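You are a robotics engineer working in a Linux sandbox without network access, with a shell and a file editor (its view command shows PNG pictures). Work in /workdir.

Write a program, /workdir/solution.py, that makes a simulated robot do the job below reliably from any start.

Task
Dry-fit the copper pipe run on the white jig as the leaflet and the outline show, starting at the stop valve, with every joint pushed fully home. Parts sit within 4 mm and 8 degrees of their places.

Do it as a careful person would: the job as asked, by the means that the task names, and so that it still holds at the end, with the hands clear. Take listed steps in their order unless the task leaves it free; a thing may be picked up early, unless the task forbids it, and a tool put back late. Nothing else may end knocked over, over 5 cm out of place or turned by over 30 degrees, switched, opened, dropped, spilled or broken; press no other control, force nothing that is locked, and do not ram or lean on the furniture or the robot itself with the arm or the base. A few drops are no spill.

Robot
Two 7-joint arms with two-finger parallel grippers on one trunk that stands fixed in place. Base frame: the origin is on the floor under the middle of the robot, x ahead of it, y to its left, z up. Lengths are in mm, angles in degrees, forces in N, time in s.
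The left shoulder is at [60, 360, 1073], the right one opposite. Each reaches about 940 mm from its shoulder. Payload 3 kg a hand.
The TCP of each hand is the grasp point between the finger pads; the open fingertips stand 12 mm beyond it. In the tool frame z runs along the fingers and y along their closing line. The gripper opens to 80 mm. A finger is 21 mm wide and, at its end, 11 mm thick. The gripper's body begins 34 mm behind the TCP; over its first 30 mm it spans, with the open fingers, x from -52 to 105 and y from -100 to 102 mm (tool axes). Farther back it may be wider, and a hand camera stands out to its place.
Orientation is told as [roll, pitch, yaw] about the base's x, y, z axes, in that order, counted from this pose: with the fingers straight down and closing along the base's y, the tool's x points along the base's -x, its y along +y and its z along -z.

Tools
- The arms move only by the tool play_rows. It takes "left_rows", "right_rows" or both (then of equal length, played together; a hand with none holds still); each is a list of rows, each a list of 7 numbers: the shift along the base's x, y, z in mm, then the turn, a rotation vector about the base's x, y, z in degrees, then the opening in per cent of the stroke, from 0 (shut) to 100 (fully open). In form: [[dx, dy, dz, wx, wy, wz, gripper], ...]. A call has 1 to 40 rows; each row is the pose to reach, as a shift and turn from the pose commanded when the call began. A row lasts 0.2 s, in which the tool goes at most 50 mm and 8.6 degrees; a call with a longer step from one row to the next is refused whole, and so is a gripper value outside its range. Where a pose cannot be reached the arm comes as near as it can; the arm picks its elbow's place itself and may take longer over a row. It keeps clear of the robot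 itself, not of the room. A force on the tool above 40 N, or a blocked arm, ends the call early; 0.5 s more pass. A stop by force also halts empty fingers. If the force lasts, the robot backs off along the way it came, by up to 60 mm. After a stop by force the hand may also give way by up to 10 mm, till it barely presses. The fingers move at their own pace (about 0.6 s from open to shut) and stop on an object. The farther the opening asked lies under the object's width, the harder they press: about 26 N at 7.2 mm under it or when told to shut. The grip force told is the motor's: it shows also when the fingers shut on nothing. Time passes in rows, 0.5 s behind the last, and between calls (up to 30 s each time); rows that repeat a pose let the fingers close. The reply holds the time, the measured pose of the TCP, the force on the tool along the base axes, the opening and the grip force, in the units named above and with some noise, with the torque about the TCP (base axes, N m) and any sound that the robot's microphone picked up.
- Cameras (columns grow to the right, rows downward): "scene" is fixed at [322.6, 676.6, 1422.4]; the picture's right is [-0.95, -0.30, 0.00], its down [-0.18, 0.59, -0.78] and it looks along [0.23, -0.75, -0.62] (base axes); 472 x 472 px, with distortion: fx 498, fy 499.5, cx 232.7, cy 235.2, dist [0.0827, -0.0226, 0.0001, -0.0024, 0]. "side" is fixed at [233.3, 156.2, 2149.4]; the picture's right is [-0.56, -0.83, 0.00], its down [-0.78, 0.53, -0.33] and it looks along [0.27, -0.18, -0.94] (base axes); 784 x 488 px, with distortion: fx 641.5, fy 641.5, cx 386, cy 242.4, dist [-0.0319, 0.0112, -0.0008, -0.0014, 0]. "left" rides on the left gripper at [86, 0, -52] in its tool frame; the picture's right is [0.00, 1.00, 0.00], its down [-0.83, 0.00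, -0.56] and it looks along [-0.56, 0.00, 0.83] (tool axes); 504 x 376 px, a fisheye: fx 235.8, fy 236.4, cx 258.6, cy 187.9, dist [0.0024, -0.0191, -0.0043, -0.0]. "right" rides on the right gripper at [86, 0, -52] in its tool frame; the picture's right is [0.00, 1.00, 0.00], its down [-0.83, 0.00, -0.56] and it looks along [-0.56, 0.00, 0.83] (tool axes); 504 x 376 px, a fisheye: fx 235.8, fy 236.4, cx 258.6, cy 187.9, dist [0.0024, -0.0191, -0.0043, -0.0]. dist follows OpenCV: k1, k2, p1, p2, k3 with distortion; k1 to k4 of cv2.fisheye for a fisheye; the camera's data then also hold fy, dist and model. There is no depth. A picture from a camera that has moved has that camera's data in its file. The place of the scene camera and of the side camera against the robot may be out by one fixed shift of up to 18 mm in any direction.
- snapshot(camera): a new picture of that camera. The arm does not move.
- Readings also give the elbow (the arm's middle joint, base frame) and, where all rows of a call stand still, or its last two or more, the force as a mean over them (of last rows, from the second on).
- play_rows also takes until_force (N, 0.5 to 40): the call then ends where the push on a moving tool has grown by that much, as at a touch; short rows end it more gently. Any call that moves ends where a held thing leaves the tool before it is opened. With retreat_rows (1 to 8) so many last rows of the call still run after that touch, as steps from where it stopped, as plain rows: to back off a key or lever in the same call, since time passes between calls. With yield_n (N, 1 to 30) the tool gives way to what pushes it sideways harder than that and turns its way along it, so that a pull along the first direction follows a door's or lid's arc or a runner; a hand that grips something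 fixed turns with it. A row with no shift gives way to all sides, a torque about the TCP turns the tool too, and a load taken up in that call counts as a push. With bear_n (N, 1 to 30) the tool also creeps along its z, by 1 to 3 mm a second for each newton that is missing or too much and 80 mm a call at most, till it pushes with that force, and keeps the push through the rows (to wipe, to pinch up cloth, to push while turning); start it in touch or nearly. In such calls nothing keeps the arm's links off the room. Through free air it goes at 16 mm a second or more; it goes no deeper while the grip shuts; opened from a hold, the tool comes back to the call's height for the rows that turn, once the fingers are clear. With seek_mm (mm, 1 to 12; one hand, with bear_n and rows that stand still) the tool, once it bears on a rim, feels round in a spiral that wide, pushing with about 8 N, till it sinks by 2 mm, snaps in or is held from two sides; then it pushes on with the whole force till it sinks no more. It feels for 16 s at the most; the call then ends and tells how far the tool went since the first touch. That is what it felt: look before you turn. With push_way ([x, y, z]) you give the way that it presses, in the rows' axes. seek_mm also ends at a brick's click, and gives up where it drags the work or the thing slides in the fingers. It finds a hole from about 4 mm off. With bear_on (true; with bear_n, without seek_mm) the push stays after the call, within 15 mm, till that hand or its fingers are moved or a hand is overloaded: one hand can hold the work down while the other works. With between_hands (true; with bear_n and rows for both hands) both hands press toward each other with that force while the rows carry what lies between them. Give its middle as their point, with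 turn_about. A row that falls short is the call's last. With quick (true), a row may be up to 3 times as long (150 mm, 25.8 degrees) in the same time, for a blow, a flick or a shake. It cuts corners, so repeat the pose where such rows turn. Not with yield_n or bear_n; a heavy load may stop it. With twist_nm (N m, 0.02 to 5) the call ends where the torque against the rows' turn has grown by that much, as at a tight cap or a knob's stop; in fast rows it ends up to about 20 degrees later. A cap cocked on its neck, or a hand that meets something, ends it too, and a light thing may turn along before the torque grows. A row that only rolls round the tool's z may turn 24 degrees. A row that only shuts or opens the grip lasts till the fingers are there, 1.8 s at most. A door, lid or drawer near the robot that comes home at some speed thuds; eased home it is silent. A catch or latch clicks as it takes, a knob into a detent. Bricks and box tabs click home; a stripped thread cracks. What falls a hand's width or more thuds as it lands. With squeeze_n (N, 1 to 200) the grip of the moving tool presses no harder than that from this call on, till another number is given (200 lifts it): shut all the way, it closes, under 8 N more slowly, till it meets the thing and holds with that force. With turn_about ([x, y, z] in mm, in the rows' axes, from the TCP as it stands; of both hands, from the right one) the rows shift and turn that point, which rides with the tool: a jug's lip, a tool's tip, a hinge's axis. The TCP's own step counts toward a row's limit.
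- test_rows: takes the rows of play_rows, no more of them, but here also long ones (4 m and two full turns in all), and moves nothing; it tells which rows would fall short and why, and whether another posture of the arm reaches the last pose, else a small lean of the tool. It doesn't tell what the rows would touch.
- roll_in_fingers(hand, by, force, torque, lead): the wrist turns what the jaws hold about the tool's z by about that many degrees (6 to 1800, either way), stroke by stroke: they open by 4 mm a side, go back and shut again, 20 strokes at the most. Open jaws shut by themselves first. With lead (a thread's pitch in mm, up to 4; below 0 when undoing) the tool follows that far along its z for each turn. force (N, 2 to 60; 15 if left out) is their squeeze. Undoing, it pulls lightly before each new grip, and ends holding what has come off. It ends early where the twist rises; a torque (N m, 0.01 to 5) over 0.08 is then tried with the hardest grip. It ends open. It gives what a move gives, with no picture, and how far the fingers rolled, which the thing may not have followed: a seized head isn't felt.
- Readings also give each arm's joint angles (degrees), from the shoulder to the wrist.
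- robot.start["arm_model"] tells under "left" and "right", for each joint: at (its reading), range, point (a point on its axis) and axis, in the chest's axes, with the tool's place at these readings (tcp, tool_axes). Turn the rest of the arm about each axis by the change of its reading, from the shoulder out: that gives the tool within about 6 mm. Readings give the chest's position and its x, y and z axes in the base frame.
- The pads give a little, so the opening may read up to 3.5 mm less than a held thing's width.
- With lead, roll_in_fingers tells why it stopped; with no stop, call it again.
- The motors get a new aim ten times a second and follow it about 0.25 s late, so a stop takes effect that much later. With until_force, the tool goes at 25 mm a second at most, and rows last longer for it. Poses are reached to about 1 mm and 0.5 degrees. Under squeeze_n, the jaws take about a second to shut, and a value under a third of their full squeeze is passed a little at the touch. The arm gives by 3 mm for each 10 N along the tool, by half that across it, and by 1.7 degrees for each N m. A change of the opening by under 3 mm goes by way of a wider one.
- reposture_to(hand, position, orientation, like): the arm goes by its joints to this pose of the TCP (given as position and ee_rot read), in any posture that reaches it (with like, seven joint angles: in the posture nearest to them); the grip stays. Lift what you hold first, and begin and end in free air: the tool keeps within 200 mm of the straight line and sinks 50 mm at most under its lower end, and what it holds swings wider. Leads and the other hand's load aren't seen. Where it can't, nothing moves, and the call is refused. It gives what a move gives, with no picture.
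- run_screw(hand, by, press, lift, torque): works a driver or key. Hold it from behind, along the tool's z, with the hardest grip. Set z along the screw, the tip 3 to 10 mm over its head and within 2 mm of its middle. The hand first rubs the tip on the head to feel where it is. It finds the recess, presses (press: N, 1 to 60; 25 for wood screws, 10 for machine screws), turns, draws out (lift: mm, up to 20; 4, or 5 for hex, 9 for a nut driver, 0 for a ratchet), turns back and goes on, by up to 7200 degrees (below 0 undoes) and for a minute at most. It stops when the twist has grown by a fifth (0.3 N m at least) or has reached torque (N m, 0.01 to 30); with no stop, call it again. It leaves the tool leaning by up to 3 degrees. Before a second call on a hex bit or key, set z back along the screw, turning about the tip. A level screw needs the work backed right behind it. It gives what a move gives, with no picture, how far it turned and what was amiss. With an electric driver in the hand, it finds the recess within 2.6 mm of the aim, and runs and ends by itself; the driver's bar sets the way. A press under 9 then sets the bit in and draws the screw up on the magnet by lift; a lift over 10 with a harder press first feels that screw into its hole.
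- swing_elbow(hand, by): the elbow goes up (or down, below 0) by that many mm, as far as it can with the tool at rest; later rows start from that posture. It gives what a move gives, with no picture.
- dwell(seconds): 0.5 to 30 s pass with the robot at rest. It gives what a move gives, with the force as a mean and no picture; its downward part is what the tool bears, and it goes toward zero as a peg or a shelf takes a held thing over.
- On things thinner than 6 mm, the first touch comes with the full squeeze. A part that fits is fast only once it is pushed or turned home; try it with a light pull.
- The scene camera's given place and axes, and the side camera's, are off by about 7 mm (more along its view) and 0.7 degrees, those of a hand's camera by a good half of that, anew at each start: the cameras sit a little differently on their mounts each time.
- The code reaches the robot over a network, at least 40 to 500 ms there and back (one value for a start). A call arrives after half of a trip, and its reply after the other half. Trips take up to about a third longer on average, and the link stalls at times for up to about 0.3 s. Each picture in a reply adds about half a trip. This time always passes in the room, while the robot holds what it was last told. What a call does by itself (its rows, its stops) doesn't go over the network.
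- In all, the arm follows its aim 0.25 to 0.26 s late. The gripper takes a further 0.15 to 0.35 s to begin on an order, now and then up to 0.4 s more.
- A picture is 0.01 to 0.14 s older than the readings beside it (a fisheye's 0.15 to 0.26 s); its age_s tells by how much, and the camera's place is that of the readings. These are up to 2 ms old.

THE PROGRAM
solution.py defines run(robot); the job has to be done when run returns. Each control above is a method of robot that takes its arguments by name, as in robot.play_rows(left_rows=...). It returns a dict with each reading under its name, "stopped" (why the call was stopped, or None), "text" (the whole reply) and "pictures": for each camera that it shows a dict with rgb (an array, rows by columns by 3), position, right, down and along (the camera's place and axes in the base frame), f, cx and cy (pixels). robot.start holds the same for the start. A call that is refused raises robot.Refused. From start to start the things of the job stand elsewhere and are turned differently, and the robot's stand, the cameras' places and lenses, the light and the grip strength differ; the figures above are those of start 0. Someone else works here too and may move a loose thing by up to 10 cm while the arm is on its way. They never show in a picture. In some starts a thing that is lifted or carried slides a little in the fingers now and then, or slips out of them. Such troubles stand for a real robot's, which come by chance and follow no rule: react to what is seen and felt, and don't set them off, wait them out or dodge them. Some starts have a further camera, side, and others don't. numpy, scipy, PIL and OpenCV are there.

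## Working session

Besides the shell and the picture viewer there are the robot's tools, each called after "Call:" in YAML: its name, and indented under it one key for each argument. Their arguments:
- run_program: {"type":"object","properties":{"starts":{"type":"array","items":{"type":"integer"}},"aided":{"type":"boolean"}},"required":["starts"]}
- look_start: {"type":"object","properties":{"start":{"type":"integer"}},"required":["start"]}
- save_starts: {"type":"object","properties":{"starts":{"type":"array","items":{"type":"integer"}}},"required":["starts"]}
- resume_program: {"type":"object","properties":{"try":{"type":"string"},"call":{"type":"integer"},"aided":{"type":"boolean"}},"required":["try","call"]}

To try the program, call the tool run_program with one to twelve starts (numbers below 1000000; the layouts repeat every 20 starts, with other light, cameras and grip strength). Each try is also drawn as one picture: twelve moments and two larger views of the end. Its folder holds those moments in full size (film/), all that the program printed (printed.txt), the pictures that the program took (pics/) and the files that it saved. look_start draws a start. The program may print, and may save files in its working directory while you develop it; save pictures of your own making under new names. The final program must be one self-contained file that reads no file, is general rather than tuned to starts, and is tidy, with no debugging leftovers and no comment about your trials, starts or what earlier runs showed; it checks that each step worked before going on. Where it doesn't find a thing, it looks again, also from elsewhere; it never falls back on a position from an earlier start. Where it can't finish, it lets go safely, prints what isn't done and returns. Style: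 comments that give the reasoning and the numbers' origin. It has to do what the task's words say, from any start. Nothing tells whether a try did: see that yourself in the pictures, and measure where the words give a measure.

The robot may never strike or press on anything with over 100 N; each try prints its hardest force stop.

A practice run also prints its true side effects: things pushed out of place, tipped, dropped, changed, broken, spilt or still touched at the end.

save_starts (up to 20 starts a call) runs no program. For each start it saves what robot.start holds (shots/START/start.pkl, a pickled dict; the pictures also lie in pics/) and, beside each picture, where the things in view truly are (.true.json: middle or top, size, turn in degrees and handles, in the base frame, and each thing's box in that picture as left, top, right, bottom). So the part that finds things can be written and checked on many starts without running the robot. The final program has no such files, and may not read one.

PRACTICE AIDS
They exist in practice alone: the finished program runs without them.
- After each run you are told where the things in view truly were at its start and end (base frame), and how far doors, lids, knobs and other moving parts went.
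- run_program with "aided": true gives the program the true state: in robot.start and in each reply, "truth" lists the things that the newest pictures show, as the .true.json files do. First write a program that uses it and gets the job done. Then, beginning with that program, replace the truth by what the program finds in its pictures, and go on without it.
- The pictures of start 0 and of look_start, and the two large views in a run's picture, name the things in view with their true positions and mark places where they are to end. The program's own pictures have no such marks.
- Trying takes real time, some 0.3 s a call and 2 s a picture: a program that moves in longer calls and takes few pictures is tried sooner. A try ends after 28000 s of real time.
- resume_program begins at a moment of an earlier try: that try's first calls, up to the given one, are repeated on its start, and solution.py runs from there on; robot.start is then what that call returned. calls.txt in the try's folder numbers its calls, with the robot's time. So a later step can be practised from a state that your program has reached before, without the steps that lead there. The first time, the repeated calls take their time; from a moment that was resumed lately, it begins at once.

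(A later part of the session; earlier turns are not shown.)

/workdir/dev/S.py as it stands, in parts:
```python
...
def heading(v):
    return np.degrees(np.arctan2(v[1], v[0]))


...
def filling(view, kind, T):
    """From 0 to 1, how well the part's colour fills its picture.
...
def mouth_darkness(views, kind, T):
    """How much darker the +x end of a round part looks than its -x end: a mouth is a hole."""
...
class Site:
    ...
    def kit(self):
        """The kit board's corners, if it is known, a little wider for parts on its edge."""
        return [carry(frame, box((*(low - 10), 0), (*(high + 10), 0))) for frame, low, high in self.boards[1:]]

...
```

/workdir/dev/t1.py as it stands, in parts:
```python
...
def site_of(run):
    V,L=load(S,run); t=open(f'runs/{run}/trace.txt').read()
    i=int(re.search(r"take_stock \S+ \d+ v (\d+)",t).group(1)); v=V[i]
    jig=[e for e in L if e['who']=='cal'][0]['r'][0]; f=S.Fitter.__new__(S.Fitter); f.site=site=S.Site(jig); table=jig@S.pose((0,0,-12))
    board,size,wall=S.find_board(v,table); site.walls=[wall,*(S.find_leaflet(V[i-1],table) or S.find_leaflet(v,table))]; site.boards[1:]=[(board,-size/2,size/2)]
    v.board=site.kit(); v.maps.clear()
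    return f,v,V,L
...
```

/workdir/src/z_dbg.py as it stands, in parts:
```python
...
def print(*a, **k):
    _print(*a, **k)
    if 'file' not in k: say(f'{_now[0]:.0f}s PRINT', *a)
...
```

```bash
cd /workdir && sed -n 1,390p src/h_job.py
```

```text
# ------------------------------------------------------------------ feeling for a joint

class Aim:
    """What is believed about where a joint's middle is, across the way of pushing and upward.

    The pictures and the grasp give it to about 0.5 mm, now and then to 1.3 mm. A joint takes
    an end that is within 0.7 mm, so an end that meets the rim rules out a disc of that size.
    """
    places = np.array(list(itertools.product(np.arange(-3, 3.1, .25), repeat=2)))
    catches = np.exp(-2 * norm(places[:, None] - places, axis=2) ** 2)

    def __init__(self, doubt=.5):
        off = norm(self.places - (0, -.2), axis=1) / doubt  # too low is harmless: the jig holds it up
        self.belief = np.exp(-.5 * off ** 2) + .04 * np.exp(-.5 * (off / 2.6) ** 2)

    def best(self):
        return self.places[(self.catches @ self.belief).argmax()]

    def rule_out(self, aimed, met):
        self.belief *= np.clip((norm(self.places - met, axis=1) - .45) / .4, .05, 1)
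        self.belief *= np.clip(norm(self.places - aimed, axis=1) / .6, .5, 1)

    def loosen(self):
        """After new pictures, what was felt before counts only half."""
        self.belief **= .5


# ------------------------------------------------------------------ the job

CARRY = 62      # the TCP's height over the jig on the way: the load just clears the other parts
RELAY = (-90, -113)     # the middle of the jig's largest free area, which both arms reach
TABLE_HEIGHT = 740      # only a first guess: the calibration measures the jig's height
# Views of the outline: target x and y, the hand's yaw, pitch and roll, distance. Turns show how
# a camera sits sideways, leans how far back it sits, targets far apart how the jig is turned.
CALIBRATION = [(-30, -100, 0, 20, 0, 260), (0, -210, 0, 0, 0, 190), (-50, -215, -45, 25, 0, 175),
               (-20, -110, -75, 15, 0, 200), (60, -110, 0, 20, 20, 175), (-70, -10, 0, 20, -20, 175),
               (20, 0, 45, 10, 0, 190), (-40, -30, 100, 20, 0, 200), (-40, -200, 90, 10, 0, 190)]
# Rise, roll and pitch of a part that has come to lie on a rail, a saddle or another part.
TIPPED = [(5, 0, 0), (14, 0, 0), *((rise, *turn) for rise, a in ((4, 10), (10, 22))
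                                   for turn in ((a, 0), (-a, 0), (0, a), (0, -a)))]
# Pushing on a branch shoves the line that it comes from sideways, by the 3 mm of play in the
# saddles. So these pipes are set straight again before these steps, and at the end.
STRAIGHTEN = {10: [4], 12: [4], 14: [10, 6], "end": [6, 4]}


def persist(action, attempts=3):
    """Call action with the number of the attempt till it goes well."""
    for attempt in range(attempts - 1):
        with suppress(Trouble):
            return action(attempt)
    return action(attempts - 1)


class Fitter:
    def __init__(self, robot):
        self.robot = robot
        self.arms = [Arm(robot, side) for side in ("right", "left")]
        self.arm = None         # the one at work; the other one waits aside
        self.site = None
        self.held = None        # the part in the hand
        self.grasp = None       # the tool's pose in that part's frame
        self.width = 0          # that part's width between the pads
        self.seated = set()     # the steps that were seen to be done
        self.focus = None       # where the part in question was last seen

    # ---- getting about

    def turning_place(self, point):
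        """A place near the point where the hand has room, and reach, to turn and lean any way."""
        out = (self.site.inland(point) - self.arm.shoulder) * (1, 1, 0)
        return self.site.inland(self.site.inland(point) - unit(out) * max(0, norm(out) - 660))

    def travel(self, T):
        """To T by way of the carrying height; large turns are made where there is room."""
        arm, site = self.arm, self.site
        start, floor = arm.aim, site.jig[2, 3] + CARRY
        a, b = (np.r_[S[:2, 3], max(S[2, 3], floor)] for S in (start, T))
        turn = wrap(tool_yaw(T) - tool_yaw(start))
        # of the two ways round, take the one that stays within the last joint's range
        needed = (arm.wrist(T)[1] - arm.wrist(start)[1]
                  + heading(b - arm.shoulder) - heading(a - arm.shoulder))
        turn += 360 * round((needed - turn) / 360)
        stations = [(b, T, turn)]
        if abs(turn) > 12 or norm(b - a) > 130:
            # a load stays level on the way; an empty hand turns upright
            first, last = (S if self.held else tool_pose(a, tool_yaw(S)) for S in (start, T))
            stations = [(self.turning_place(a), first, 0), (self.turning_place(b), last, turn), (b, T, 0)]
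        try:
            if a[2] - start[2, 3] > 2:
                arm.move(shifted(start, a - start[:3, 3]), still=0)
            for point, axes, spin in stations:
                station = shifted(axes, point - axes[:3, 3])
                if norm(point - arm.aim[:3, 3]) > 2 or norm(turn_between(arm.aim, station)) > 1:
                    arm.sweep(station, spin)
            if b[2] - T[2, 3] > 2:
                arm.move(T)
        except Trouble:
            site.misses.append((T, 70))
            raise

    def park(self):
        """Bring the arm at work back in front of its shoulder, out of the other one's way."""
        if self.arm:
            arm, top = self.arm, self.site.jig[2, 3]
            self.travel(tool_pose((*self.turning_place(arm.aim[:3, 3])[:2], top + 200)))
            # The left arm steps outward. The right one has the wall there, so it rises till
            # the other's wrist passes under it.
            front = arm.shoulder + (330, 0, 0)
            x, y, _ = front + (0, 200, 0) if arm.outward > 0 else self.site.inland(front)
            arm.sweep(tool_pose((x, y, top + 280)))
            if arm.outward < 0:
                arm.sweep(tool_pose((x, y, top + 580)))
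            self.arm = None

    def use(self, arm):
        if arm is not self.arm:
            self.park()
            self.arm, (x, y, _) = arm, self.site.inland(arm.aim[:3, 3] + (60, 0, 0))
            arm.sweep(tool_pose((x, y, self.site.jig[2, 3] + 280)))

    def viewpoint(self, arm, points, way, distance):
        """Cost and tool pose for a picture of all the points, from about the direction way."""
        site, target = self.site, (points.min(0) + points.max(0)) / 2
        obstacles, options = site.obstacles(), []
        inward = unit((site.inland(arm.shoulder + (400, 0, 0)) - target) * (1, 1, 0))
        if self.held:   # the hand must lean aside for the camera to see past its load
            rolls, load = (0, 25, -25), unit(carry(inv(self.grasp @ CAMERA), self.held.kind.cloud))
        else:
            rolls, load = (0,), -UP[None]
        for give in (0, .2, .4, .7, 1):
            eye = target + distance * unit(way + give * inward)
            for yaw, pitch, roll in itertools.product(range(-180, 180, 30), (0, 15, 30, -15), rolls):
                T = tool_pose(eye, yaw, pitch, roll) @ inv(CAMERA)
                rays = unit((points - eye) @ T[:3, :3])
                # the picture is free from 11 degrees behind the camera to 52 toward the fingers
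                ahead = np.degrees(np.arctan2(-rays[:, 0], rays[:, 2]))
                if (-11 < ahead.min() and ahead.max() < 52 and abs(rays[:, 1]).max() < .76
                        and (rays @ load.T).max() < .997 and T[2, 3] > site.jig[2, 3] + CARRY - 5):
                    options.append((plus(site.cost(arm, T, [self.width if self.held else 80], obstacles), 8 * give,
                                         (abs(pitch) + abs(roll)) / 40,
                                         abs(wrap(yaw - tool_yaw(arm.aim))) / 60), T))
            if give and cheapest(options):
                return cheapest(options)

    def look_at(self, points, way, distance):
        """A picture of the points, by the arm at work unless the other is much better placed."""
        options = [(found[0] + 4 * (arm is not self.arm), arm, found[1])
                   for arm in ([self.arm] if self.held else self.arms)
                   if (found := self.viewpoint(arm, points, way, distance))]
        if not options:
            raise Trouble("no camera gets a view of the place")
        _, arm, T = cheapest(options)
        self.use(arm)
        if not self.held:
            arm.opening = 80    # the fingers leave the picture on the way
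        self.travel(T)
        return arm.look(self.site.kit())

    def look_over(self, spot, way=UP):
        """Take stock of the loose parts round that spot."""
        spot = np.r_[spot[:2], self.site.jig[2, 3]]
        ring = spot + 130 * np.array([(1, 0, 0), (-1, 0, 0), (0, 1, 0), (0, -1, 0)])
        self.take_stock(self.look_at(ring, way, 290), spot)

    # ---- surveying

    def survey_jig(self, attempt):
        """Find the jig, and calibrate both hand cameras on its outline."""
        height, left = TABLE_HEIGHT + TABLE_TO_JIG, self.arms[1]
        score, jig = max((find_jig(View(data), height) for data in self.robot.start["pictures"].values()),
                         key=lambda found: found[0])
        if attempt:
            score = 0
            self.park()
        for y in (100, 250, -30):
            if score < .25:     # look again, from over the table; no wall is near the left arm
                left.sweep(tool_pose((480 + 50 * attempt, y, height + 320)))
                score, jig = find_jig(left.look(), height)
        if score < .25:
            raise Trouble("the jig isn't in sight")
        self.site, self.arm = Site(jig), left
        shots, colours = [], ([], [])
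        for k, arm in enumerate(self.arms):
            self.use(arm)
            for x, y, yaw, pitch, roll, distance in CALIBRATION:
                T = tool_pose(carry(self.site.jig, (x, y, 0)), -arm.outward * yaw, pitch, roll)
                T = T @ pose(-distance * LOOKS_ALONG) @ inv(CAMERA)
                for _ in range(5):
                    if arm.strain(T) is None:
                        T = shifted(T, 30 * unit((arm.shoulder - T[:3, 3]) * (1, 1, .3)))
                if arm.strain(T) is not None:
                    with suppress(Trouble):     # a picture from short of that pose serves as well
                        self.travel(T)
                view = arm.look()
                if not shots and (closer := find_jig(view, height))[0] > .25:
                    self.site = Site(closer[1])
                if found := locate(view, self.site.jig):
                    shots.append((k, view.reported, *found))
                    colour, seen = view.plan(view.data["rgb"], self.site.jig @ pose((*RELAY, 0)), 50, 4)
                    colours[k].append(colour[seen].astype(float))
            if len(colours[k]) < 4:
                raise Trouble("the outline doesn't match the pictures")
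        jig, mounts = calibrate(self.site.jig, shots)
        self.site = Site(jig)
        for arm, mount, colour in zip(self.arms, mounts, map(np.vstack, colours)):
            colour = colour[(colour.max(1) < 250) & (colour.min(1) > 60)]
            arm.mount, arm.white = mount, np.median(colour / colour[:, 1:2], 0)

    def survey_table(self, attempt):
        """Find the kit board with its parts, the wall at the table's end and the leaflet."""
        site = self.site
        table = site.jig @ pose((0, 0, -TABLE_TO_JIG))
        self.use(self.arms[0])
        target, leaflet = carry(table, (-20, PLATE[0][1] - 60 * attempt, 0)), []
        for height in (330, 290):   # first from the jig's end, then from over the board
            self.travel(tool_pose(site.inland(target + (-40, 0, height)), 0, 12) @ inv(CAMERA))
            view = self.arm.look()
            board, size, wall = find_board(view, table)
            leaflet += find_leaflet(view, table)
            # the first view shows more of the leaflet's foot, the second its end
            ends = [found.end for found in leaflet]
            target, site.walls = board[:3, 3], [wall, *(found._replace(end=max(ends)) for found in leaflet[:1])]
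        site.boards[1:] = [(board, -size / 2, size / 2)]
        view.board = site.kit()
        view.maps.clear()
        self.take_stock(view, target)
        site.add_rails()

    def take_stock(self, view, centre, half=200):
        """Replace what is known of the loose parts round centre by what the view shows."""
        site = self.site
        frame = level(*centre[:2], site.jig[2, 3] + AXIS)
        shown = [p for p in site.loose if abs(p.middle() - centre)[:2].max() < half - 40
                 and view.within(view.project(p.points())).all()]
        site.loose = [p for p in site.loose if p not in shown]
        known = [*site.placed.values(), *site.loose]
        hidden = site.valve + [piece for p in known for piece in p.pieces()]
        missing = Counter(step.kind for step in STEPS.values()) - Counter(p.kind for p in known)

        def rate(part):
            for _ in range(2):
                part.T, quality = fit(part.kind, part.T, [view], hidden, part.T, lying(part.kind, .5), 5)
            doubts = sum(g.kind is part.kind and norm(g.middle() - part.middle()) < 20 for g in site.ghosts)
            return quality * filling(view, part.kind, part.T) ** .5 - .08 * doubts

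        # Most parts lie where they were, and an earlier close look is better than this one.
        found = []
        for part in shown:
            again = Part(part.kind, part.T)
            quality = rate(again)
            if abs(again.points() - part.points()).max() < 4:
                found.append((quality + .12, part))
        for kind, count in missing.items():
            for x, y, yaw in candidates(view, kind, frame, half, hidden, count + 4):
                # follow the line of sight to the height at which it would lie there
                point, eye = carry(frame, (x, y, 0)), view.place[:3, 3]
                point += (point - eye) * (site.ground(point) + kind.rest - point[2]) / (point - eye)[2]
                for extra in (0, 90, 180, 270) if kind.is_small else (0,):
                    part = Part(kind, site.lay(kind, point[:2], yaw + extra))
                    found.append((rate(part), part))
        # Best first, with a bonus for size: an elbow's shape is also found within a tee.
        taken = []
        for quality, part in sorted(found, key=lambda f: -f[0] - len(f[1].kind.cloud) ** .5 / 200):
            core = carry(part.T, part.kind.cloud[::7] * .7 + part.kind.middle * .3)
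            if quality > .4 and missing[part.kind] and all(
                    norm(core[:, None] - other, axis=2).min() > 4 for other in taken):
                missing[part.kind] -= 1
                taken.append(core)
                site.loose.append(part)

    def search(self, kind):
        """Look over the table till a loose part of that kind is known."""
        site = self.site
        spots = [site.boards[1][0][:3, 3]]
        spots += [carry(site.jig, (x, y, 0)) for x, y in
                  ((-20, -150), (0, 80), (60, -330), (-80, -560), (90, -560), (-200, -200), (0, 300))]
        for way, spot in itertools.product((UP, unit(UP + (0, .5, 0))), spots):
            if any(p.kind is kind for p in site.loose):
                return
            with suppress(Trouble):     # some spots are out of reach
                self.look_over(spot, way)
        raise Lost(f"no {kind.name} is to be seen")

    def measure(self, part):
        """Two close pictures from opposite sides give a loose part's full pose."""
        kind, site = part.kind, self.site
        side = unit(part.T[:3, 0] * (1, 1, 0))      # so that one of them looks into the mouth
        if kind.is_pipe:
            side = np.cross(UP, side)
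        if side @ ((self.arm.tool @ CAMERA)[:3, 3] - part.middle()) < 0:
            side = -side
        points, others = part.points(1.2), site.others(part)
        views = [self.look_at(points, unit(UP + sign * .55 * side), 160) for sign in (1, -1)]

        def merit(found):   # the outline of a small round part is much the same end for end
            mouth = mouth_darkness(views, kind, found[0]) if kind.is_small else 0
            return found[1] * filling(views[0], kind, found[0]) ** .5 + np.clip(.3 * mouth, -.2, .2)

        def flat(T, yaw=0, slide=0):
            return site.lay(kind, carry(T, (slide, 0, 0))[:2], heading(T[:3, 0]) + yaw)

        def free(T, reach):
            return fit(kind, T, views, others, T @ pose(kind.middle), lying(kind, 3), reach)

        starts = [flat(part.T, yaw) for yaw in (range(0, 360, 45) if kind.is_small else (0, -7, 7))]
        starts += [flat(part.T, 0, slide) for slide in (-9, 9) if kind.is_pipe]
        T, quality = max((fit(kind, S, views, others, S, (10, 10, 2, .1, .1, 20), 7) for S in starts),
                         key=merit)
        starts = [T] + [shifted(T, rise * UP) @ pose(turn=(roll, pitch, 0))
                        for rise, roll, pitch in TIPPED if quality < .65 and not (roll and kind.is_round)]
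        tipped, better = free(max((free(S, 5) for S in starts), key=lambda found: found[1])[0], 5)
        # A tee's or an elbow's tilt is seen to 3 degrees. A round part counts as tipped, or as
        # lying on something, only if that fits clearly better.
        if (better > quality + .08 or abs(flat(T)[2, 3] - T[2, 3]) > 3
                or not kind.is_round and norm(turn_between(flat(tipped), tipped)) > 5):
            T, quality = tipped, better
        else:
            T, _ = fit(kind, flat(T), views, others, flat(T), (3, 3, .1, .1, .1, 5), 2)
        note("measured", quality, better)
        # From afar, a gleam can hide a pipe's end or a tee's third socket.
        rivals = [(other, *fit(other, T @ move, views, others, T, lying(other, 1), 4))
                  for other, move in lookalikes(kind)]
        other, S, better = max([(kind, T, quality), *rivals],
                               key=lambda r: r[2] * sum(filling(view, *r[:2]) for view in views))
        if other is not kind and better > .5:
            part.kind, part.T = other, S
            raise Trouble(f"what looked like a {kind.name} is a {other.name}")
        if quality < .5:
            site.ghosts.append(Part(kind, part.T))
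            raise Trouble(f"the {kind.name} isn't where it was")
        part.T = T

    # ---- handling

    def plan(self, part, number, slack=0):
        """Arm, grasp, tool pose at the part, and where to lay it down if it needs a new grip."""
        site, kind = self.site, part.kind
        obstacles = site.obstacles(but=part)
        every = sorted(grasps(kind), key=lambda g: g.cost)
        joining = {}

        def direct(T, enough=0):
            """The best way to take the part from T straight to its joint."""
            best = None
            for (k, grasp), arm in itertools.product(enumerate(every), self.arms):
                if best and (grasp.cost > best[0] or best[0] < enough):
                    break
                if (k, arm) not in joining:
                    joining[k, arm] = not grasp.covers and approach(site, arm, number, grasp.tool,
                                                                    grasp.width, obstacles, min(slack, 1))
                if not joining[k, arm]:
                    continue
                cost = grasp.cost + joining[k, arm][0] + .5 * (arm is not self.arm)
                if (not best or cost < best[0]) and (take := stance(site, arm, kind, T, grasp, obstacles, slack)):
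                    best = cheapest([best or [None], (cost + take[0], arm, grasp, take[1])])
            return best

        best = direct(part.T)
        if best and (best[0] < 7 or part.relays):
            return *best[1:], None
        takes = sorted(((grasp.cost + take[0], arm, grasp, take[1]) for grasp in every for arm in self.arms
                        if (take := stance(site, arm, kind, part.T, grasp, obstacles, slack))), key=lambda t: t[0])
        options = []
        for spot in self.free_spots(part):
            for cost, arm, grasp, tool in takes[:12]:
                if leave := stance(site, arm, kind, spot, grasp, obstacles, slack):
                    if onward := direct(spot, enough=3):
                        options.append((.3 * (cost + leave[0]) + onward[0], arm, grasp, tool, leave[1]))
                    break
        relay = cheapest(options)
        if best and (not relay or best[0] < relay[0] + 3):
            return *best[1:], None
        if relay:
            return relay[1:]
        if slack < 2:   # in a tight spot the margins may shrink, as the fingers go down by feel
            return self.plan(part, number, slack + 1)
        raise Trouble(f"no grip takes the {kind.name} to its place")

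    def free_spots(self, part):
        """Poses on the jig's free area in which the part could be laid down."""
        for shift in ((0, 0), (0, 45), (0, -45)):
            xy = carry(self.site.jig, (*np.add(RELAY, shift), 0))[:2]
            if all(norm(p.middle()[:2] - xy) > p.kind.nose + part.kind.nose + 15
                   for p in self.site.loose if p is not part):
                return [self.site.lay(part.kind, xy, yaw) for yaw in range(0, 360, 45)]
        return []

    def grip(self, tool, width, name):
        """Bring the fingers down round something that wide, and shut them on it."""
        arm = self.arm
```

```bash
cd /workdir && sed -n 390,760p src/h_job.py
```

```text
        arm = self.arm
        arm.opening = min(width + SPARE, 80)
        arm.settle(tool @ pose((0, 0, -30)), within=.6, tries=2)
        blocked = arm.feel(tool[:3, 2] * 29, 7, pace=3)
        if not blocked:
            arm.settle(tool, within=.5, tries=2)
            arm.shut()
        # the pads give by up to 3.5 mm
        if blocked or not -4.5 < arm.width - width < 2.5:
            self.site.misses.append((tool, 2))
            found = "met something beside" if blocked else f"shut to {arm.width:.0f} mm on"
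            arm.release(width + SPARE)
            raise Trouble(f"the fingers {found} the {name}")

    def pick(self, part, number, arm, grasp, tool):
        kind, site = part.kind, self.site
        self.use(arm)
        arm.opening = 80
        self.travel(tool @ pose((0, 0, -55)))
        # a last look: it may have been moved in the meantime
        T, quality = fit(kind, part.T, [arm.look(site.kit())], site.others(part), part.T, (3, 3, .1, .1, .1, 3), 4)
        shift = T[:3, 3] - part.T[:3, 3]
        if quality < .45 or norm(shift) > 3:
            raise Trouble(f"the {kind.name} isn't where it was")
        self.grip(shifted(tool, shift / 2), grasp.width, kind.name)
        site.loose.remove(part)
        self.held, self.grasp, self.width = part, inv(part.T) @ tool, grasp.width
        off, way = part.T[:3, 3] - site.goal(number)[:3, 3], site.way(number)
        if norm(off) < kind.depth + 4:      # left from an earlier try, it may be in the joint
            arm.feel(-way * (kind.depth + 5 + off @ way), 12)
        arm.move(shifted(arm.aim, 20 * UP), pace=8, still=0)

    def holding(self):
        """Whether there is still something between the pads."""
        return self.held is not None and self.arm.width > self.width - 6

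    def check_hold(self, near, suspect):
        """See how the part sits in the fingers, close to that pose but against a plain ground.

        Returns whether it has slid. Unless that is suspected already, the picture must clearly say so.
        """
        arm, part, site = self.arm, self.held, self.site
        kind, obstacles = part.kind, site.obstacles()
        tree = cKDTree(obstacles[:, :3])

        def clutter(T):
            eye, cloud = (T @ CAMERA)[:3, 3], carry(T @ inv(self.grasp), kind.cloud[::5])
            behind = eye + (cloud - eye) * np.arange(1.2, 3, .04)[:, None, None]
            return (tree.query(behind, distance_upper_bound=6)[0] < 6).any(0).mean()

        places = [shifted(near, (x, y, 10)) for x, y in itertools.product((0, -35, 35, -65), (0, -35, 35))]
        place = cheapest((plus(site.cost(arm, T, [self.width], obstacles + (0, 0, 0, 3)), 8 * clutter(T),
                               norm(T[:3, 3] - near[:3, 3]) / 80), T) for T in places)
        self.travel(place[1] if place else near)
        view = arm.look()
        if not self.holding():
            raise Trouble(f"the {kind.name} has left the fingers")
        part.T = arm.tool @ inv(self.grasp)
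        others, rolls = site.others(part), not kind.is_round
        # The pads fix it across the fingers; it can slide and swing between them.
        starts = [arm.tool @ pose((0, 0, slide), (0, swing, 0)) @ inv(self.grasp)
                  for slide, swing in ((0, 0), (0, -9), (0, 9), (7, 0))]
        spread = 4, .4, 4, 3 * rolls, 6, .5 if kind.is_pipe else 3
        fits = [fit(kind, T, [view], others, arm.tool, spread, 6) for T in starts]
        T, quality = max(fits, key=lambda f: f[1] + .05 * (f is fits[0]))
        # Only a shift across the line of sight is seen well enough to tell a slip by.
        before, after = (carry(S, kind.cloud) - view.place[:3, 3] for S in (part.T, T))
        moved = norm(np.cross(unit(before), after), axis=1).max()
        note("hold", quality, moved, inv(arm.tool) @ T @ self.grasp)
        if quality < .45:
            raise Trouble(f"the {kind.name} doesn't sit in the fingers as it was taken")
        close, fair = fit(kind, part.T, [view], others, arm.tool, (.7, .4, .4, .5 * rolls, .5, .5), 2)
        slid = moved > 2.5 and quality > fair + (-.03 if suspect else .08)
        note("fair", fair)
        if slid:
            print(f"The {kind.name} has slid by {moved:.0f} mm in the fingers.")
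        T = fit(kind, T, [view], others, arm.tool, spread, 2)[0] if slid else close
        note("tight", inv(arm.tool) @ T @ self.grasp)
        self.grasp = inv(T) @ arm.tool
        return slid

    def let_go(self, number=None):
        """Open the hand; number is the step whose joint the part is in."""
        part, self.held, arm = self.held, None, self.arm
        part.T = arm.tool @ inv(self.grasp)
        self.focus = part.middle()
        if number:
            self.site.placed[number] = part
            arm.open_to(self.width + 7)
            arm.move(shifted(arm.aim, -1.5 * self.site.way(number)), still=0)   # off the saddle
        else:
            self.site.loose.append(part)
        arm.release(self.width + 7)

    def lay_down(self, tool):
        """Lower the held part at that tool pose till it touches, and let go."""
        arm, part = self.arm, self.held
        self.travel(shifted(tool, 35 * UP))
        if not self.holding():
            raise Trouble(f"the {part.kind.name} has left the fingers")
        if not arm.feel(-25 * UP, 4, pace=3) and not arm.feel(-16 * UP, 3, pace=.8):
            raise Trouble(f"the {part.kind.name} found no ground")
        self.let_go()
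        part.relays += 1

    def put_aside(self):
        """Empty the hand, onto the jig's free area."""
        if self.holding():
            site, part = self.site, self.held
            grasp, obstacles = Grasp(self.grasp, self.width, 0, False), site.obstacles()
            places = [stance(site, self.arm, part.kind, T, grasp, obstacles) for T in self.free_spots(part)]
            if any(places):
                return self.lay_down(cheapest(filter(None, places))[1])
            # It has swung too far in the fingers to be laid flat: set it down as it hangs.
            tool = tool_pose(carry(site.jig, (*RELAY, AXIS + 5)), tool_yaw(self.arm.aim))
            self.lay_down(tool)
        self.held = None

    # ---- joining

    def insert(self, number):
        """Bring the held part in front of its joint, feel for the joint and push the part in."""
        site, part, aim = self.site, self.held, Aim()
        for tries in (3, 5, 7):
            if self.check_hold(shifted(self.entry(number), 35 * UP), suspect=tries > 3):
                aim = Aim(doubt=.9)
            if self.enter(number, aim, tries):
                return self.let_go(number)
            self.arm.move(shifted(self.arm.aim, 35 * UP), pace=10, still=0)
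            if STEPS[number].joins in site.placed:      # pushes on its rim may have shifted it
                self.inspect(STEPS[number].joins)
            aim.loosen()
        raise Trouble(f"the {part.kind.name} didn't find its joint")

    def entry(self, number):
        """The tool pose with the held part just short of its joint."""
        site, kind = self.site, self.held.kind
        found = approach(site, self.arm, number, self.grasp, self.width, site.obstacles(), slack=1.5)
        if not found:
            raise Trouble(f"as it sits in the fingers, the {kind.name} can't be brought home")
        return shifted(found[1], -site.way(number) * (kind.depth + START_GAP))

    def enter(self, number, aim, tries):
        """Try that many places for the joint, and push home at the first that takes the end."""
        arm, kind, site = self.arm, self.held.kind, self.site
        start, way = self.entry(number), site.way(number)
        axes = np.array([way, np.cross(UP, way), UP])
        nose = carry(inv(start), site.goal(number)[:3, 3] + way * (kind.nose - kind.depth - START_GAP))
        arm.move(shifted(start, 40 * UP), still=0)
        arm.settle(shifted(start, 18 * UP), nose, .5)
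        if arm.feel(-17.5 * UP, 5, pace=1.5):
            early = arm.tool[2, 3] - start[2, 3]
            note("touched", early)
            if early > 3:
                return False
            start = shifted(start, (early + .5) * UP)   # saddle and jig are a sure measure of height

        def progress():     # along the way, across it and upward, from where the ends meet
            return axes @ (carry(arm.tool, nose) - carry(start, nose)) - (START_GAP, 0, 0)

        def push(depth, force):
            """Push on to that depth, easing off sideways at each stop, as long as that gains ground."""
            reached = max(progress()[0], 0)
            while arm.feel(way * (depth - progress()[0]), force) and progress()[0] > reached + .7:
                reached = progress()[0]
                arm.play([arm.aim])
                sideways = (axes @ (arm.force - rest))[1:] @ axes[1:]
                note("  stop", progress(), axes @ (arm.force - rest))
                if norm(sideways) > 2:      # the arm gives by 0.15 to 0.3 mm for each N
                    arm.play([shifted(arm.aim, .15 * sideways)], still=0)

        for _ in range(tries):
            place = aim.best()
            arm.settle(shifted(start, place @ axes[1:]), nose, .3, 2)
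            if not self.holding():
                raise Trouble(f"the {kind.name} has left the fingers")
            rest = arm.force
            with suppress(Trouble):     # however a push ends, what counts is how far it got
                push(7, 5)
                if progress()[0] > 5:   # more than the run's play can give
                    push(kind.depth + 4, 8)
            if progress()[0] > 5:
                note("in", progress())
                arm.relax(way)
                return True
            note("blocked", progress(), place)
            aim.rule_out(place, progress()[1:])
            arm.move(shifted(arm.aim, -way * (progress()[0] + START_GAP)), still=0)
        return False

    def inspect(self, number):
        """Look at a placed part and the fitting before it. Returns how far it stands from home.

        Once both ends of a pipe are in, only the distance of the fittings tells of its joints.
        """
        site, part, way = self.site, self.site.placed[number], self.site.way(number)
        before = next((n for n in upstream(number) if not STEPS[n].kind.is_pipe), None)
        pair = [site.placed[n] for n in (before, number) if n]
        view = self.look_at(np.vstack([p.points() for p in pair]), UP, 185)
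        view.hand += [carry(self.arm.tool @ inv(self.grasp), p) for p in self.held.kind.pieces] if self.held else []
        spread, drawn = (5, 5, .3, .5, .5, 3), site.drawn(number)
        for other in pair[:-1]:
            T, quality = fit(other.kind, other.T, [view], site.others(other), other.T, spread, 4)
            if quality < .4:
                raise Trouble(f"the {other.kind.name} isn't seen in its place")
            other.T = T
        home = shifted(drawn, way * (site.astray(before, drawn[:3, 3]) @ way))
        fits = [fit(part.kind, T, [view], site.others(part), T, spread, 4)
                for T in (shifted(home, -way * back) for back in (0, 6, 13))]
        T, quality = max(fits, key=lambda f: f[1] + .05 * (f is fits[0]))
        off = home[:3, 3] - T[:3, 3]
        gap = off @ way
        note("seen", number, quality, "gap", gap, inv(site.jig) @ pose(T[:3, 3] - drawn[:3, 3] + site.jig[:3, 3]) @ pose(turn=turn_between(drawn, T)))
        if (quality < .4 or not -4.5 < gap < part.kind.depth - 1 or norm(off - gap * way) > 6
                or norm(turn_between(drawn, T)) > 10):
            self.give_up(number)
            raise Trouble(f"the {part.kind.name} isn't in its joint")
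        part.T = T
        return gap

    def give_up(self, number):
        """Count a placed part as loose again, unless others hang on it."""
        site = self.site
        if not any(STEPS[n].joins == number for n in site.placed):
            self.seated.discard(number)
            site.loose.append(site.placed.pop(number))
            self.focus = site.loose[-1].middle()

    def adjust(self, number, push=0):
        """Grip a placed part, which brings it back onto the outline, and push it on by up to so far."""
        site, part, way = self.site, self.site.placed[number], self.site.way(number)
        kind, obstacles, drawn = part.kind, site.obstacles(but=part), site.drawn(number)
        T = shifted(drawn, way * (site.astray(number, drawn[:3, 3]) @ way))
        ahead = way * np.clip((drawn - T)[:3, 3] @ way, 0, push)
        # between its sockets, a pipe can be gripped anywhere
        more = [Grip(x, 0, 90, 22) for x in np.arange(31 - kind.nose, kind.nose - 30, 3) if kind.is_pipe]
        best = None
        for grasp, arm in itertools.product(sorted(grasps(kind, more), key=lambda g: g.cost), self.arms):
            if best and best[0] < grasp.cost + 1.5:
                break
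            if not grasp.covers and (take := stance(site, arm, kind, T, grasp, obstacles, slack=.8)):
                cost = plus(grasp.cost, take[0], 3 * (arm is not self.arm),
                            abs(wrap(tool_yaw(take[1]) - tool_yaw(arm.aim))) / 180,
                            site.cost(arm, shifted(take[1], ahead), [grasp.width], obstacles, .8))
                best = cheapest([best or [None], (cost, arm, grasp.width, take[1])])
        if not best:
            raise Trouble(f"the fingers don't get round the {kind.name}")
        _, arm, width, tool = best
        self.use(arm)
        arm.opening = width + SPARE
        self.travel(tool @ pose((0, 0, -45)))
        self.grip(tool, width, kind.name)
        if push:
            arm.feel(way * push, 10)
            arm.relax(way)
        part.T = shifted(T, way * ((arm.tool - tool)[:3, 3] @ way))
        arm.release(width + 7)

    # ---- the sequence

    def fit_part(self, number):
        """Bring one part from wherever it lies into its joint."""
        kind, site = STEPS[number].kind, self.site
        for _ in range(4):      # more than one round only if it is laid down for a new grip
            self.search(kind)
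            part = min((p for p in site.loose if p.kind is kind),
                       key=lambda p: norm(p.middle() - carry(site.jig, (*RELAY, 0))))
            self.focus = part.middle()
            self.measure(part)
            arm, grasp, tool, relay = self.plan(part, number)
            self.pick(part, number, arm, grasp, tool)
            if relay is None:
                return self.insert(number)
            self.lay_down(relay)
        raise Trouble(f"no grip takes the {kind.name} to its place")

    def seat(self, number):
        """Push till the joint looks shut, or nearly so and a push gains nothing more."""
        gap = self.inspect(number)
        for _ in range(3):
            if gap < 1:
                return
            self.adjust(number, gap + 3)
            before, gap = gap, self.inspect(number)
            if before - .4 < gap < 2:
                return
        if gap > 4:     # a smaller gap is left to the pushes of later steps and the last check
            self.give_up(number)
            raise Trouble(f"the {STEPS[number].kind.name} won't go home")

    def do_step(self, number, again):
        """One step of the leaflet; again says that an earlier try at it went wrong."""
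        site, joins = self.site, STEPS[number].joins
        if again:
            self.put_aside()
            self.look_over(self.focus)
        if number not in site.placed:
            for pipe in STRAIGHTEN.get(number, []):
                with suppress(Trouble):     # it only helps: the joint is looked for where it is
                    self.adjust(pipe)
            if joins in site.placed and (again or number in STRAIGHTEN or joins != number - 1):
                if self.inspect(joins) > 3:
                    self.seat(line_end(joins) if line_end(joins) in site.placed else joins)
            self.fit_part(number)
        self.seat(number)

    def assemble(self):
        """Always work on the first step that isn't known to be done."""
        troubles, again = Counter(), False
        while waiting := [n for n in STEPS if n not in self.seated]:
            number = waiting[0]
            try:
                self.do_step(number, again)
                self.seated.add(number)
                again = False
            except Trouble as trouble:
                print(f"Step {number}: {trouble}.")
                troubles[number] += 1
                again = True
                if troubles[number] > 9:
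                    raise

    def finish(self):
        """Later pushes can ease earlier joints and shift the run: check it all, and mend it.

        A line is pushed only a little farther than its gaps add up to, or it would shove the
        line that it comes from aside again.
        """
        site, fittings = self.site, [n for n, step in STEPS.items() if not step.kind.is_pipe]
        jobs, gaps = dict.fromkeys(STRAIGHTEN["end"], 0), dict.fromkeys(fittings, np.inf)
        for _ in range(7):
            for number, push in jobs.items():
                with suppress(Trouble):     # the look that follows tells what is left to do
                    self.adjust(number, push)
            jobs, slack = {}, Counter()
            for n in fittings:
                with suppress(Trouble):
                    gaps[n] = np.inf
                    gaps[n] = self.inspect(n) if n in site.placed else np.inf
                if gaps[n] == np.inf:
                    continue
                if abs(site.astray(n, site.drawn(n)[:3, 3]) @ np.cross(UP, site.way(n))) > 1.8:
                    jobs[next(p for p in upstream(n) if STEPS[p].kind.is_pipe)] = 0
                if gaps[n] > .8:
                    slack[line_end(n)] += gaps[n]
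            jobs.update({end: gap + 1.2 for end, gap in slack.items() if end in site.placed})
            if not jobs and max(gaps.values()) < np.inf:
                break
        self.seated -= {n for n in fittings if gaps[n] > 2 or norm(site.astray(n, site.drawn(n)[:3, 3])) > 4}

    def run(self):
        try:
            persist(self.survey_jig)
            persist(self.survey_table)
            for _ in range(3):
                if len(self.seated) < len(STEPS):
                    self.assemble()
                    self.finish()
        except (Trouble, Lost) as trouble:
            print(f"Stopped: {trouble}.")
            with suppress(Trouble):
                self.put_aside()
        with suppress(Trouble):
            self.park()
        missing = [f"{n} ({step.kind.name})" for n, step in STEPS.items() if n not in self.seated]
        print("Not done: step " + ", ".join(missing) if missing else "The run is fitted and checked.")


def run(robot):
    Fitter(robot).run()
```

```bash
cd /workdir && ls runs | tail -20; ls -la runs/027_start*/log.pkl; cat dev/m2.py; cat dev/m1.py; nproc; free -g
```

```text
017_start19
018_start0
019_start0
020_start4
021_start0
021_start18
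021_start19
021_start3
021_start4
021_start8
022_start3
023_start3
024_start2
025_start22
026_start2
027_start0
027_start18
027_start19
027_start3
027_start8
-rw-r--r-- 1 agent agent 138902912 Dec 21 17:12 runs/027_start0/log.pkl
-rw-r--r-- 1 agent agent 181918397 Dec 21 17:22 runs/027_start18/log.pkl
-rw-r--r-- 1 agent agent 163454567 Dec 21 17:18 runs/027_start19/log.pkl
-rw-r--r-- 1 agent agent 190236224 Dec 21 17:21 runs/027_start3/log.pkl
-rw-r--r-- 1 agent agent 209642088 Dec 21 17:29 runs/027_start8/log.pkl
from m1 import *
R=['027_start0','027_start3','027_start8','027_start18','027_start19','021_start4']
def true_T(f,k,c,yaw): return f.site.lay(k,c[:2],yaw+(90 if k is S.CAP else -90))
if __name__=='__main__':
  ims=[]
  for run,f,k,T0,views,others,c,yaw,tl in cases(R,sys.argv[1:]):
    T=true_T(f,k,c,yaw); T,q=S.fit(k,T,views,others,T,(3,3,.1,.1,.1,5),3); vs=sorted(views,key=lambda v:-(v.place[:3,3]-T[:3,3])@T[:3,0])
    print(run[4:],k.name,tl,round(q,2),round(float(S.mouth_darkness(views,k,T)),2),end=' | ')
    ims.append(np.vstack([overlay(S,v,k,T,size=110,extra=False) for v in vs]))
  sheet(ims,12)
from t1 import *
def cases(runs,name):
    for run in runs:
        f,v,V,L=site_of(run); ks=kinds(S)
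        for line in open(f'runs/{run}/trace.txt'):
            m=re.search(r"measure \[\d+\] (.*) \[(.*)\] \S+ # (\d+) true \[(.*)\] (\S+) (\d+)",line)
            if not m or (name and m.group(1) not in name): continue
            k=ks[m.group(1)]; p=np.array(m.group(2).split(),float); T=S.pose(p[:3]); T[:3,:3]=S.Rotation.from_euler('xyz',p[3:],degrees=True).as_matrix()
            i=int(m.group(3)); e=L[i]
            while L[i-1]['who']=='measure' and L[i-1]['views']==e['views']: i-=1
            views=[V[j] for j in e['views']]
            for w in views: w.board=f.site.kit(); w.maps.clear()
            yield run,f,k,L[i]['start'],views,e['others'],S.carry(T,k.middle)+np.array(m.group(4).split(),float),float(m.group(5)),int(m.group(6))
RUNS=['016_start0','016_start3','016_start4','016_start19','021_start3','021_start4','021_start8','021_start18','021_start19','024_start2','025_start22']
def tilt(T): return np.degrees(np.arccos(min(1,T[2,2])))
if __name__=='__main__':
    for run,f,k,T0,views,others,c,yaw,tl in cases(RUNS,sys.argv[1:]):
        flat=f.site.lay(k,T0[:2,3],S.heading(T0[:3,0])); T,q=S.fit(k,flat,views,others,flat,(10,10,2,.1,.1,20),7); out=[]
        for it in range(3):
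            P=T@S.pose(k.middle); T,q2=S.fit(k,T,views,others,P,S.lying(k,3),5 if it==0 else 3); out.append(f'{tilt(T):5.1f} {q2:.2f}')
        print(run,f'true {tl:2d} flat {q:.2f} |',' |'.join(out),show(S,T)[3:5],(c-S.carry(T,k.middle)).round(1))
2
               total        used        free      shared  buff/cache   available
Mem:               3           0           2           0           1           3
Swap:              0           0           0
```

```bash
cd /workdir && for k in 19 8 0 18 3; do echo == $k; cat runs/027_start$k/printed.txt | head -40; done; cat dev/st.py; python dev/st.py runs/027_start{19,8,0,18,3} 2>&1 | tail -12
```

```text
== 19
Step 4: the right arm didn't get there: stopped in row 15 (right hand): the held thing left the tool; the commanded pose is now the measured one.
The tee has slid by 23 mm in the fingers.
Step 5: as it sits in the fingers, the tee can't be brought home.
Step 6: the left arm didn't get there: stopped in row 2 (left hand): the held thing left the tool; the commanded pose is now the measured one.
The elbow has slid by 7 mm in the fingers.
The elbow has slid by 5 mm in the fingers.
Step 7: as it sits in the fingers, the elbow can't be brought home.
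Step 11: the left arm didn't get there: stopped in row 16 (left hand): the held thing left the tool; the commanded pose is now the measured one.
The adaptor has slid by 11 mm in the fingers.
The run is fitted and checked.
== 8
Step 2: the right arm didn't get there: stopped in row 4 (right hand): the held thing left the tool; the commanded pose is now the measured one.
Step 4: the right arm didn't get there: stopped in row 1 (right hand): the held thing left the tool; the commanded pose is now the measured one.
Step 9: the right arm didn't get there: stopped in row 13 (right hand): the held thing left the tool; the commanded pose is now the measured one.
Step 11: the fingers shut to 32 mm on the elbow.
Step 11: the fingers shut to 32 mm on the elbow.
Step 11: the fingers shut to 32 mm on the elbow.
Step 11: the fingers shut to 32 mm on the elbow.
Step 11: the fingers shut to 32 mm on the elbow.
Step 11: the fingers shut to 32 mm on the elbow.
Step 11: the fingers shut to 32 mm on the elbow.
Step 11: the fingers shut to 32 mm on the elbow.
Step 14: the short pipe didn't find its joint.
Step 14: the right arm didn't get there: stopped in row 3 (right hand): the held thing left the tool; the commanded pose is now the measured one.
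Step 14: the short pipe didn't find its joint.
Step 14: the short pipe didn't find its joint.
Step 14: the short pipe didn't find its joint.
Step 14: the short pipe didn't find its joint.
Step 14: the short pipe didn't find its joint.
Step 14: the short pipe didn't find its joint.
The short pipe has slid by 4 mm in the fingers.
Step 14: the right arm didn't get there: stopped in row 6 (right hand): the held thing left the tool; the commanded pose is now the measured one.
The adaptor has slid by 8 mm in the fingers.
The thread cap has slid by 3 mm in the fingers.
The thread cap has slid by 4 mm in the fingers.
Step 16: the thread cap didn't find its joint.
The run is fitted and checked.
== 0
Step 2: the medium pipe isn't where it was.
The stop end has slid by 3 mm in the fingers.
The stop end has slid by 4 mm in the fingers.
The adaptor has slid by 3 mm in the fingers.
Step 16: the thread cap didn't find its joint.
The run is fitted and checked.
== 18
Step 12: the long pipe didn't find its joint.
Step 12: the long pipe didn't find its joint.
Step 12: the long pipe didn't find its joint.
Step 13: the fingers shut to 24 mm on the stop end.
Step 14: the right arm didn't get there: out of reach.
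Step 14: the short pipe didn't find its joint.
Step 14: the short pipe didn't find its joint.
The run is fitted and checked.
== 3
Step 12: the right arm didn't get there: stopped in row 5 (right hand): the held thing left the tool; the commanded pose is now the measured one.
Step 12: the fingers shut to 26 mm on the long pipe.
Step 14: the left arm didn't get there: stopped in row 15 (left hand): the held thing left the tool; the commanded pose is now the measured one.
Step 14: the left arm didn't get there: stopped in row 1 (left hand): the held thing left the tool; the commanded pose is now the measured one.
The adaptor has slid by 3 mm in the fingers.
The adaptor has slid by 5 mm in the fingers.
Step 16: the thread cap isn't where it was.
Step 16: the thread cap didn't find its joint.
The run is fitted and checked.
"""blocked attempts before each insertion, per step"""
import sys,re,collections
tab=collections.defaultdict(list)
for run in sys.argv[1:]:
    n=0; last=None
    for l in open(f'/workdir/runs/{run}/trace.txt'):
        if l.startswith('   blocked'): n+=1
        if l.startswith('   in ['): last=l.split('[')[1].split()[0]
        m=re.search(r's insert \[\d+\] (\d+)',l)
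        if m: tab[int(m.group(1))].append(f'{n}/{float(last):.0f}'); n=0
for k in sorted(tab): print(k,' '.join(tab[k]))
Traceback (most recent call last):
  File "/workdir/dev/st.py", line 6, in <module>
    for l in open(f'/workdir/runs/{run}/trace.txt'):
             ~~~~^^^^^^^^^^^^^^^^^^^^^^^^^^^^^^^^^^
FileNotFoundError: [Errno 2] No such file or directory: '/workdir/runs/runs/027_start19/trace.txt'
```

```bash
cd /workdir && python dev/st.py 027_start{19,8,0,18,3}; sed -i "s/,'021_start4'\]/]/" dev/m2.py; cd dev && cat t1.py | head -30; cd ..; python dev/m2.py "thread cap"
```

```text
2 0/20 0/20 0/20 0/20 0/20
3 1/18 0/19 0/21 0/20 1/19
4 3/21 0/21 0/20 1/22 0/20
5 0/19 0/20 0/21 0/21 0/20
6 0/21 0/21 1/21 0/20 1/21
7 3/20 0/19 0/21 0/20 0/19
8 0/22 0/21 0/20 1/21 0/22
9 1/19 0/21 0/19 0/19 0/22
10 0/21 0/22 0/22 0/22 0/21
11 0/22 0/15 0/22 0/19 0/18
12 0/23 0/22 1/23 17/13 0/22
13 0/21 0/22 0/19 0/13 0/20
14 0/22 51/21 0/21 15/21 0/23
15 0/18 0/8 0/18 0/20 0/19
16 0/14 0/15 7/13 0/14 15/14
import sys;sys.path.insert(0,'dev')
import S,re,json,time; from dbg import *
S.note=lambda *a:None
def truth(k):
    out={}
    for f in glob.glob(f'shots/{k%20}/**/*.true.json',recursive=True):
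        d=json.load(open(f)); d=[v for v in d.values() if isinstance(v,list) and v and isinstance(v[0],dict)][0] if isinstance(d,dict) else d
        for t in d:
            if 'centre' in t: out[t['name']+str(t['centre'])]=t
    return list(out.values())
def site_of(run):
    V,L=load(S,run); t=open(f'runs/{run}/trace.txt').read()
    i=int(re.search(r"take_stock \S+ \d+ v (\d+)",t).group(1)); v=V[i]
    jig=[e for e in L if e['who']=='cal'][0]['r'][0]; f=S.Fitter.__new__(S.Fitter); f.site=site=S.Site(jig); table=jig@S.pose((0,0,-12))
    board,size,wall=S.find_board(v,table); site.walls=[wall,*(S.find_leaflet(V[i-1],table) or S.find_leaflet(v,table))]; site.boards[1:]=[(board,-size/2,size/2)]
    v.board=site.kit(); v.maps.clear()
    return f,v,V,L
if __name__=='__main__':
  for run in sys.argv[1:]:
    f,v,V,L=site_of(run); t0=time.time(); f.take_stock(v,f.site.boards[1][0][:3,3]); tr=truth(int(run.split('start')[1])); bad=[]; errs=[]
    for p in f.site.loose:
        key=p.kind.name.split()[0] if p.kind.is_pipe else p.kind.name.split()[-1]
        t=min((t for t in tr if key in t['name'].split()),key=lambda t:np.linalg.norm(t['centre']-p.middle()))
        e=np.linalg.norm(t['centre']-p.middle()); a=abs((S.heading(p.T[:3,0])-t['yaw']+45)%90-45); errs.append(e)
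        if e>3.5 or (a>4 and not p.kind.is_small): bad.append((p.kind.name,round(e),round(a)))
    print(run,len(f.site.loose),'med',round(np.median(errs),1),bad,round(time.time()-t0),'s')
start0 thread cap 89 0.9 0.7 | start0 thread cap 90 1.0 0.26 | start0 thread cap 90 1.0 0.48 | start3 thread cap 89 0.89 0.72 | start3 thread cap 89 1.0 0.2 | start3 thread cap 90 1.0 0.04 | start3 thread cap 90 1.0 0.26 | start8 thread cap 89 0.94 0.84 | start8 thread cap 90 1.0 0.58 | start8 thread cap 90 1.0 0.72 | start18 thread cap 90 0.9 0.69 | start18 thread cap 90 1.0 0.86 | start19 thread cap 89 0.94 0.79 | start19 thread cap 89 1.0 0.34 | 
```

```bash
cd /workdir && grep -h -A0 "measure .*thread cap" runs/027_start*/trace.txt
```

```text
2232s measure [1] thread cap [532.7 -461.2 766.3 -0.0 0.0 -0.7] 0.90 # 565 true [0.3 1.2 0.7] -90.00 89
--
2295s measure [2] thread cap [574.4 47.7 764.4 -0.0 -0.0 -90.4] 1.00 # 577 true [-0.4 0.3 0.6] 0.00 90
--
2464s measure [2] thread cap [573.0 47.9 764.4 0.0 0.0 179.7] 1.00 # 630 true [-0.0 1.1 0.6] 90.00 90
--
3581s measure [1] thread cap [399.1 -459.3 766.7 -0.0 -0.0 2.1] 0.90 # 856 true [-0.1 0.3 0.3] -88.00 90
--
3660s measure [1] thread cap [422.9 50.7 764.9 0.0 0.0 179.7] 1.00 # 868 true [0.1 0.3 0.1] 90.00 90
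--
3135s measure [1] thread cap [591.4 -451.3 766.7 -0.0 0.0 -2.4] 0.94 # 909 true [-0.4 1.3 0.3] -93.00 89
--
3203s measure [2] thread cap [618.3 49.6 764.7 0.0 0.0 90.0] 1.00 # 921 true [-0.3 0.4 0.3] 0.00 89
--
3200s measure [2] thread cap [450.9 -597.7 766.7 0.0 0.0 5.3] 0.90 # 987 true [1.1 0.7 0.3] -85.00 89
--
3269s measure [2] thread cap [470.8 -101.4 764.7 -0.0 -0.0 -90.8] 1.00 # 999 true [1.2 -0.6 0.3] 0.00 89
--
3337s measure [2] thread cap [489.8 -165.2 764.7 -0.0 -0.0 -67.1] 1.00 # 1025 true [0.2 -0.8 0.3] 23.00 90
--
3613s measure [1] thread cap [469.7 -101.9 764.7 0.0 0.0 0.2] 1.00 # 1078 true [0.3 -0.1 0.3] -90.00 90
--
4561s measure [1] thread cap [579.7 -527.5 766.8 -0.0 0.0 2.1] 0.94 # 1334 true [-0.7 0.5 0.2] -89.00 89
--
4610s measure [1] thread cap [621.4 -50.6 765.0 -0.0 0.0 45.0] 1.00 # 1346 true [-0.4 0.6 -0.0] -45.00 90
--
4736s measure [2] thread cap [633.6 -52.7 765.0 -0.0 0.0 0.6] 1.00 # 1401 true [-0.6 0.7 -0.0] -89.00 90
```

View /workdir/v/a.png

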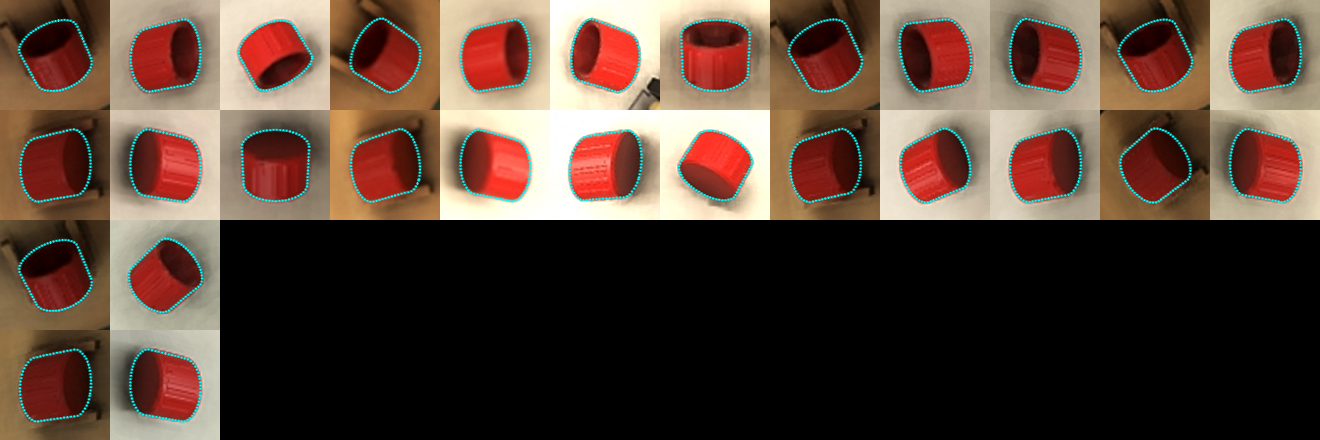

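```bash
cd /workdir && cat > dev/m3.py <<'E'
from m1 import *
for run,idx in (('027_start0',577),('027_start3',999),('027_start8',1346)):
    f,v,V,L=site_of(run); e=L[idx]; i=idx
    while L[i-1]['who']=='measure' and L[i-1]['views']==e['views']: i-=1
    views=[V[j] for j in e['views']]
    for w in views: w.board=f.site.kit(); w.maps.clear()
    for e in L[i:idx+1]:
        T=e['T']; print(run, round(S.heading(T[:3,0])), round(e['q'],2), round(S.filling(views[0],S.CAP,T),2), round(float(S.mouth_darkness(views,S.CAP,T)),2))
E
python dev/m3.py
```

```text
027_start0 -90 1.0 0.94 0.34
027_start3 -91 1.0 0.88 0.32
027_start8 45 1.0 0.79 0.58
```

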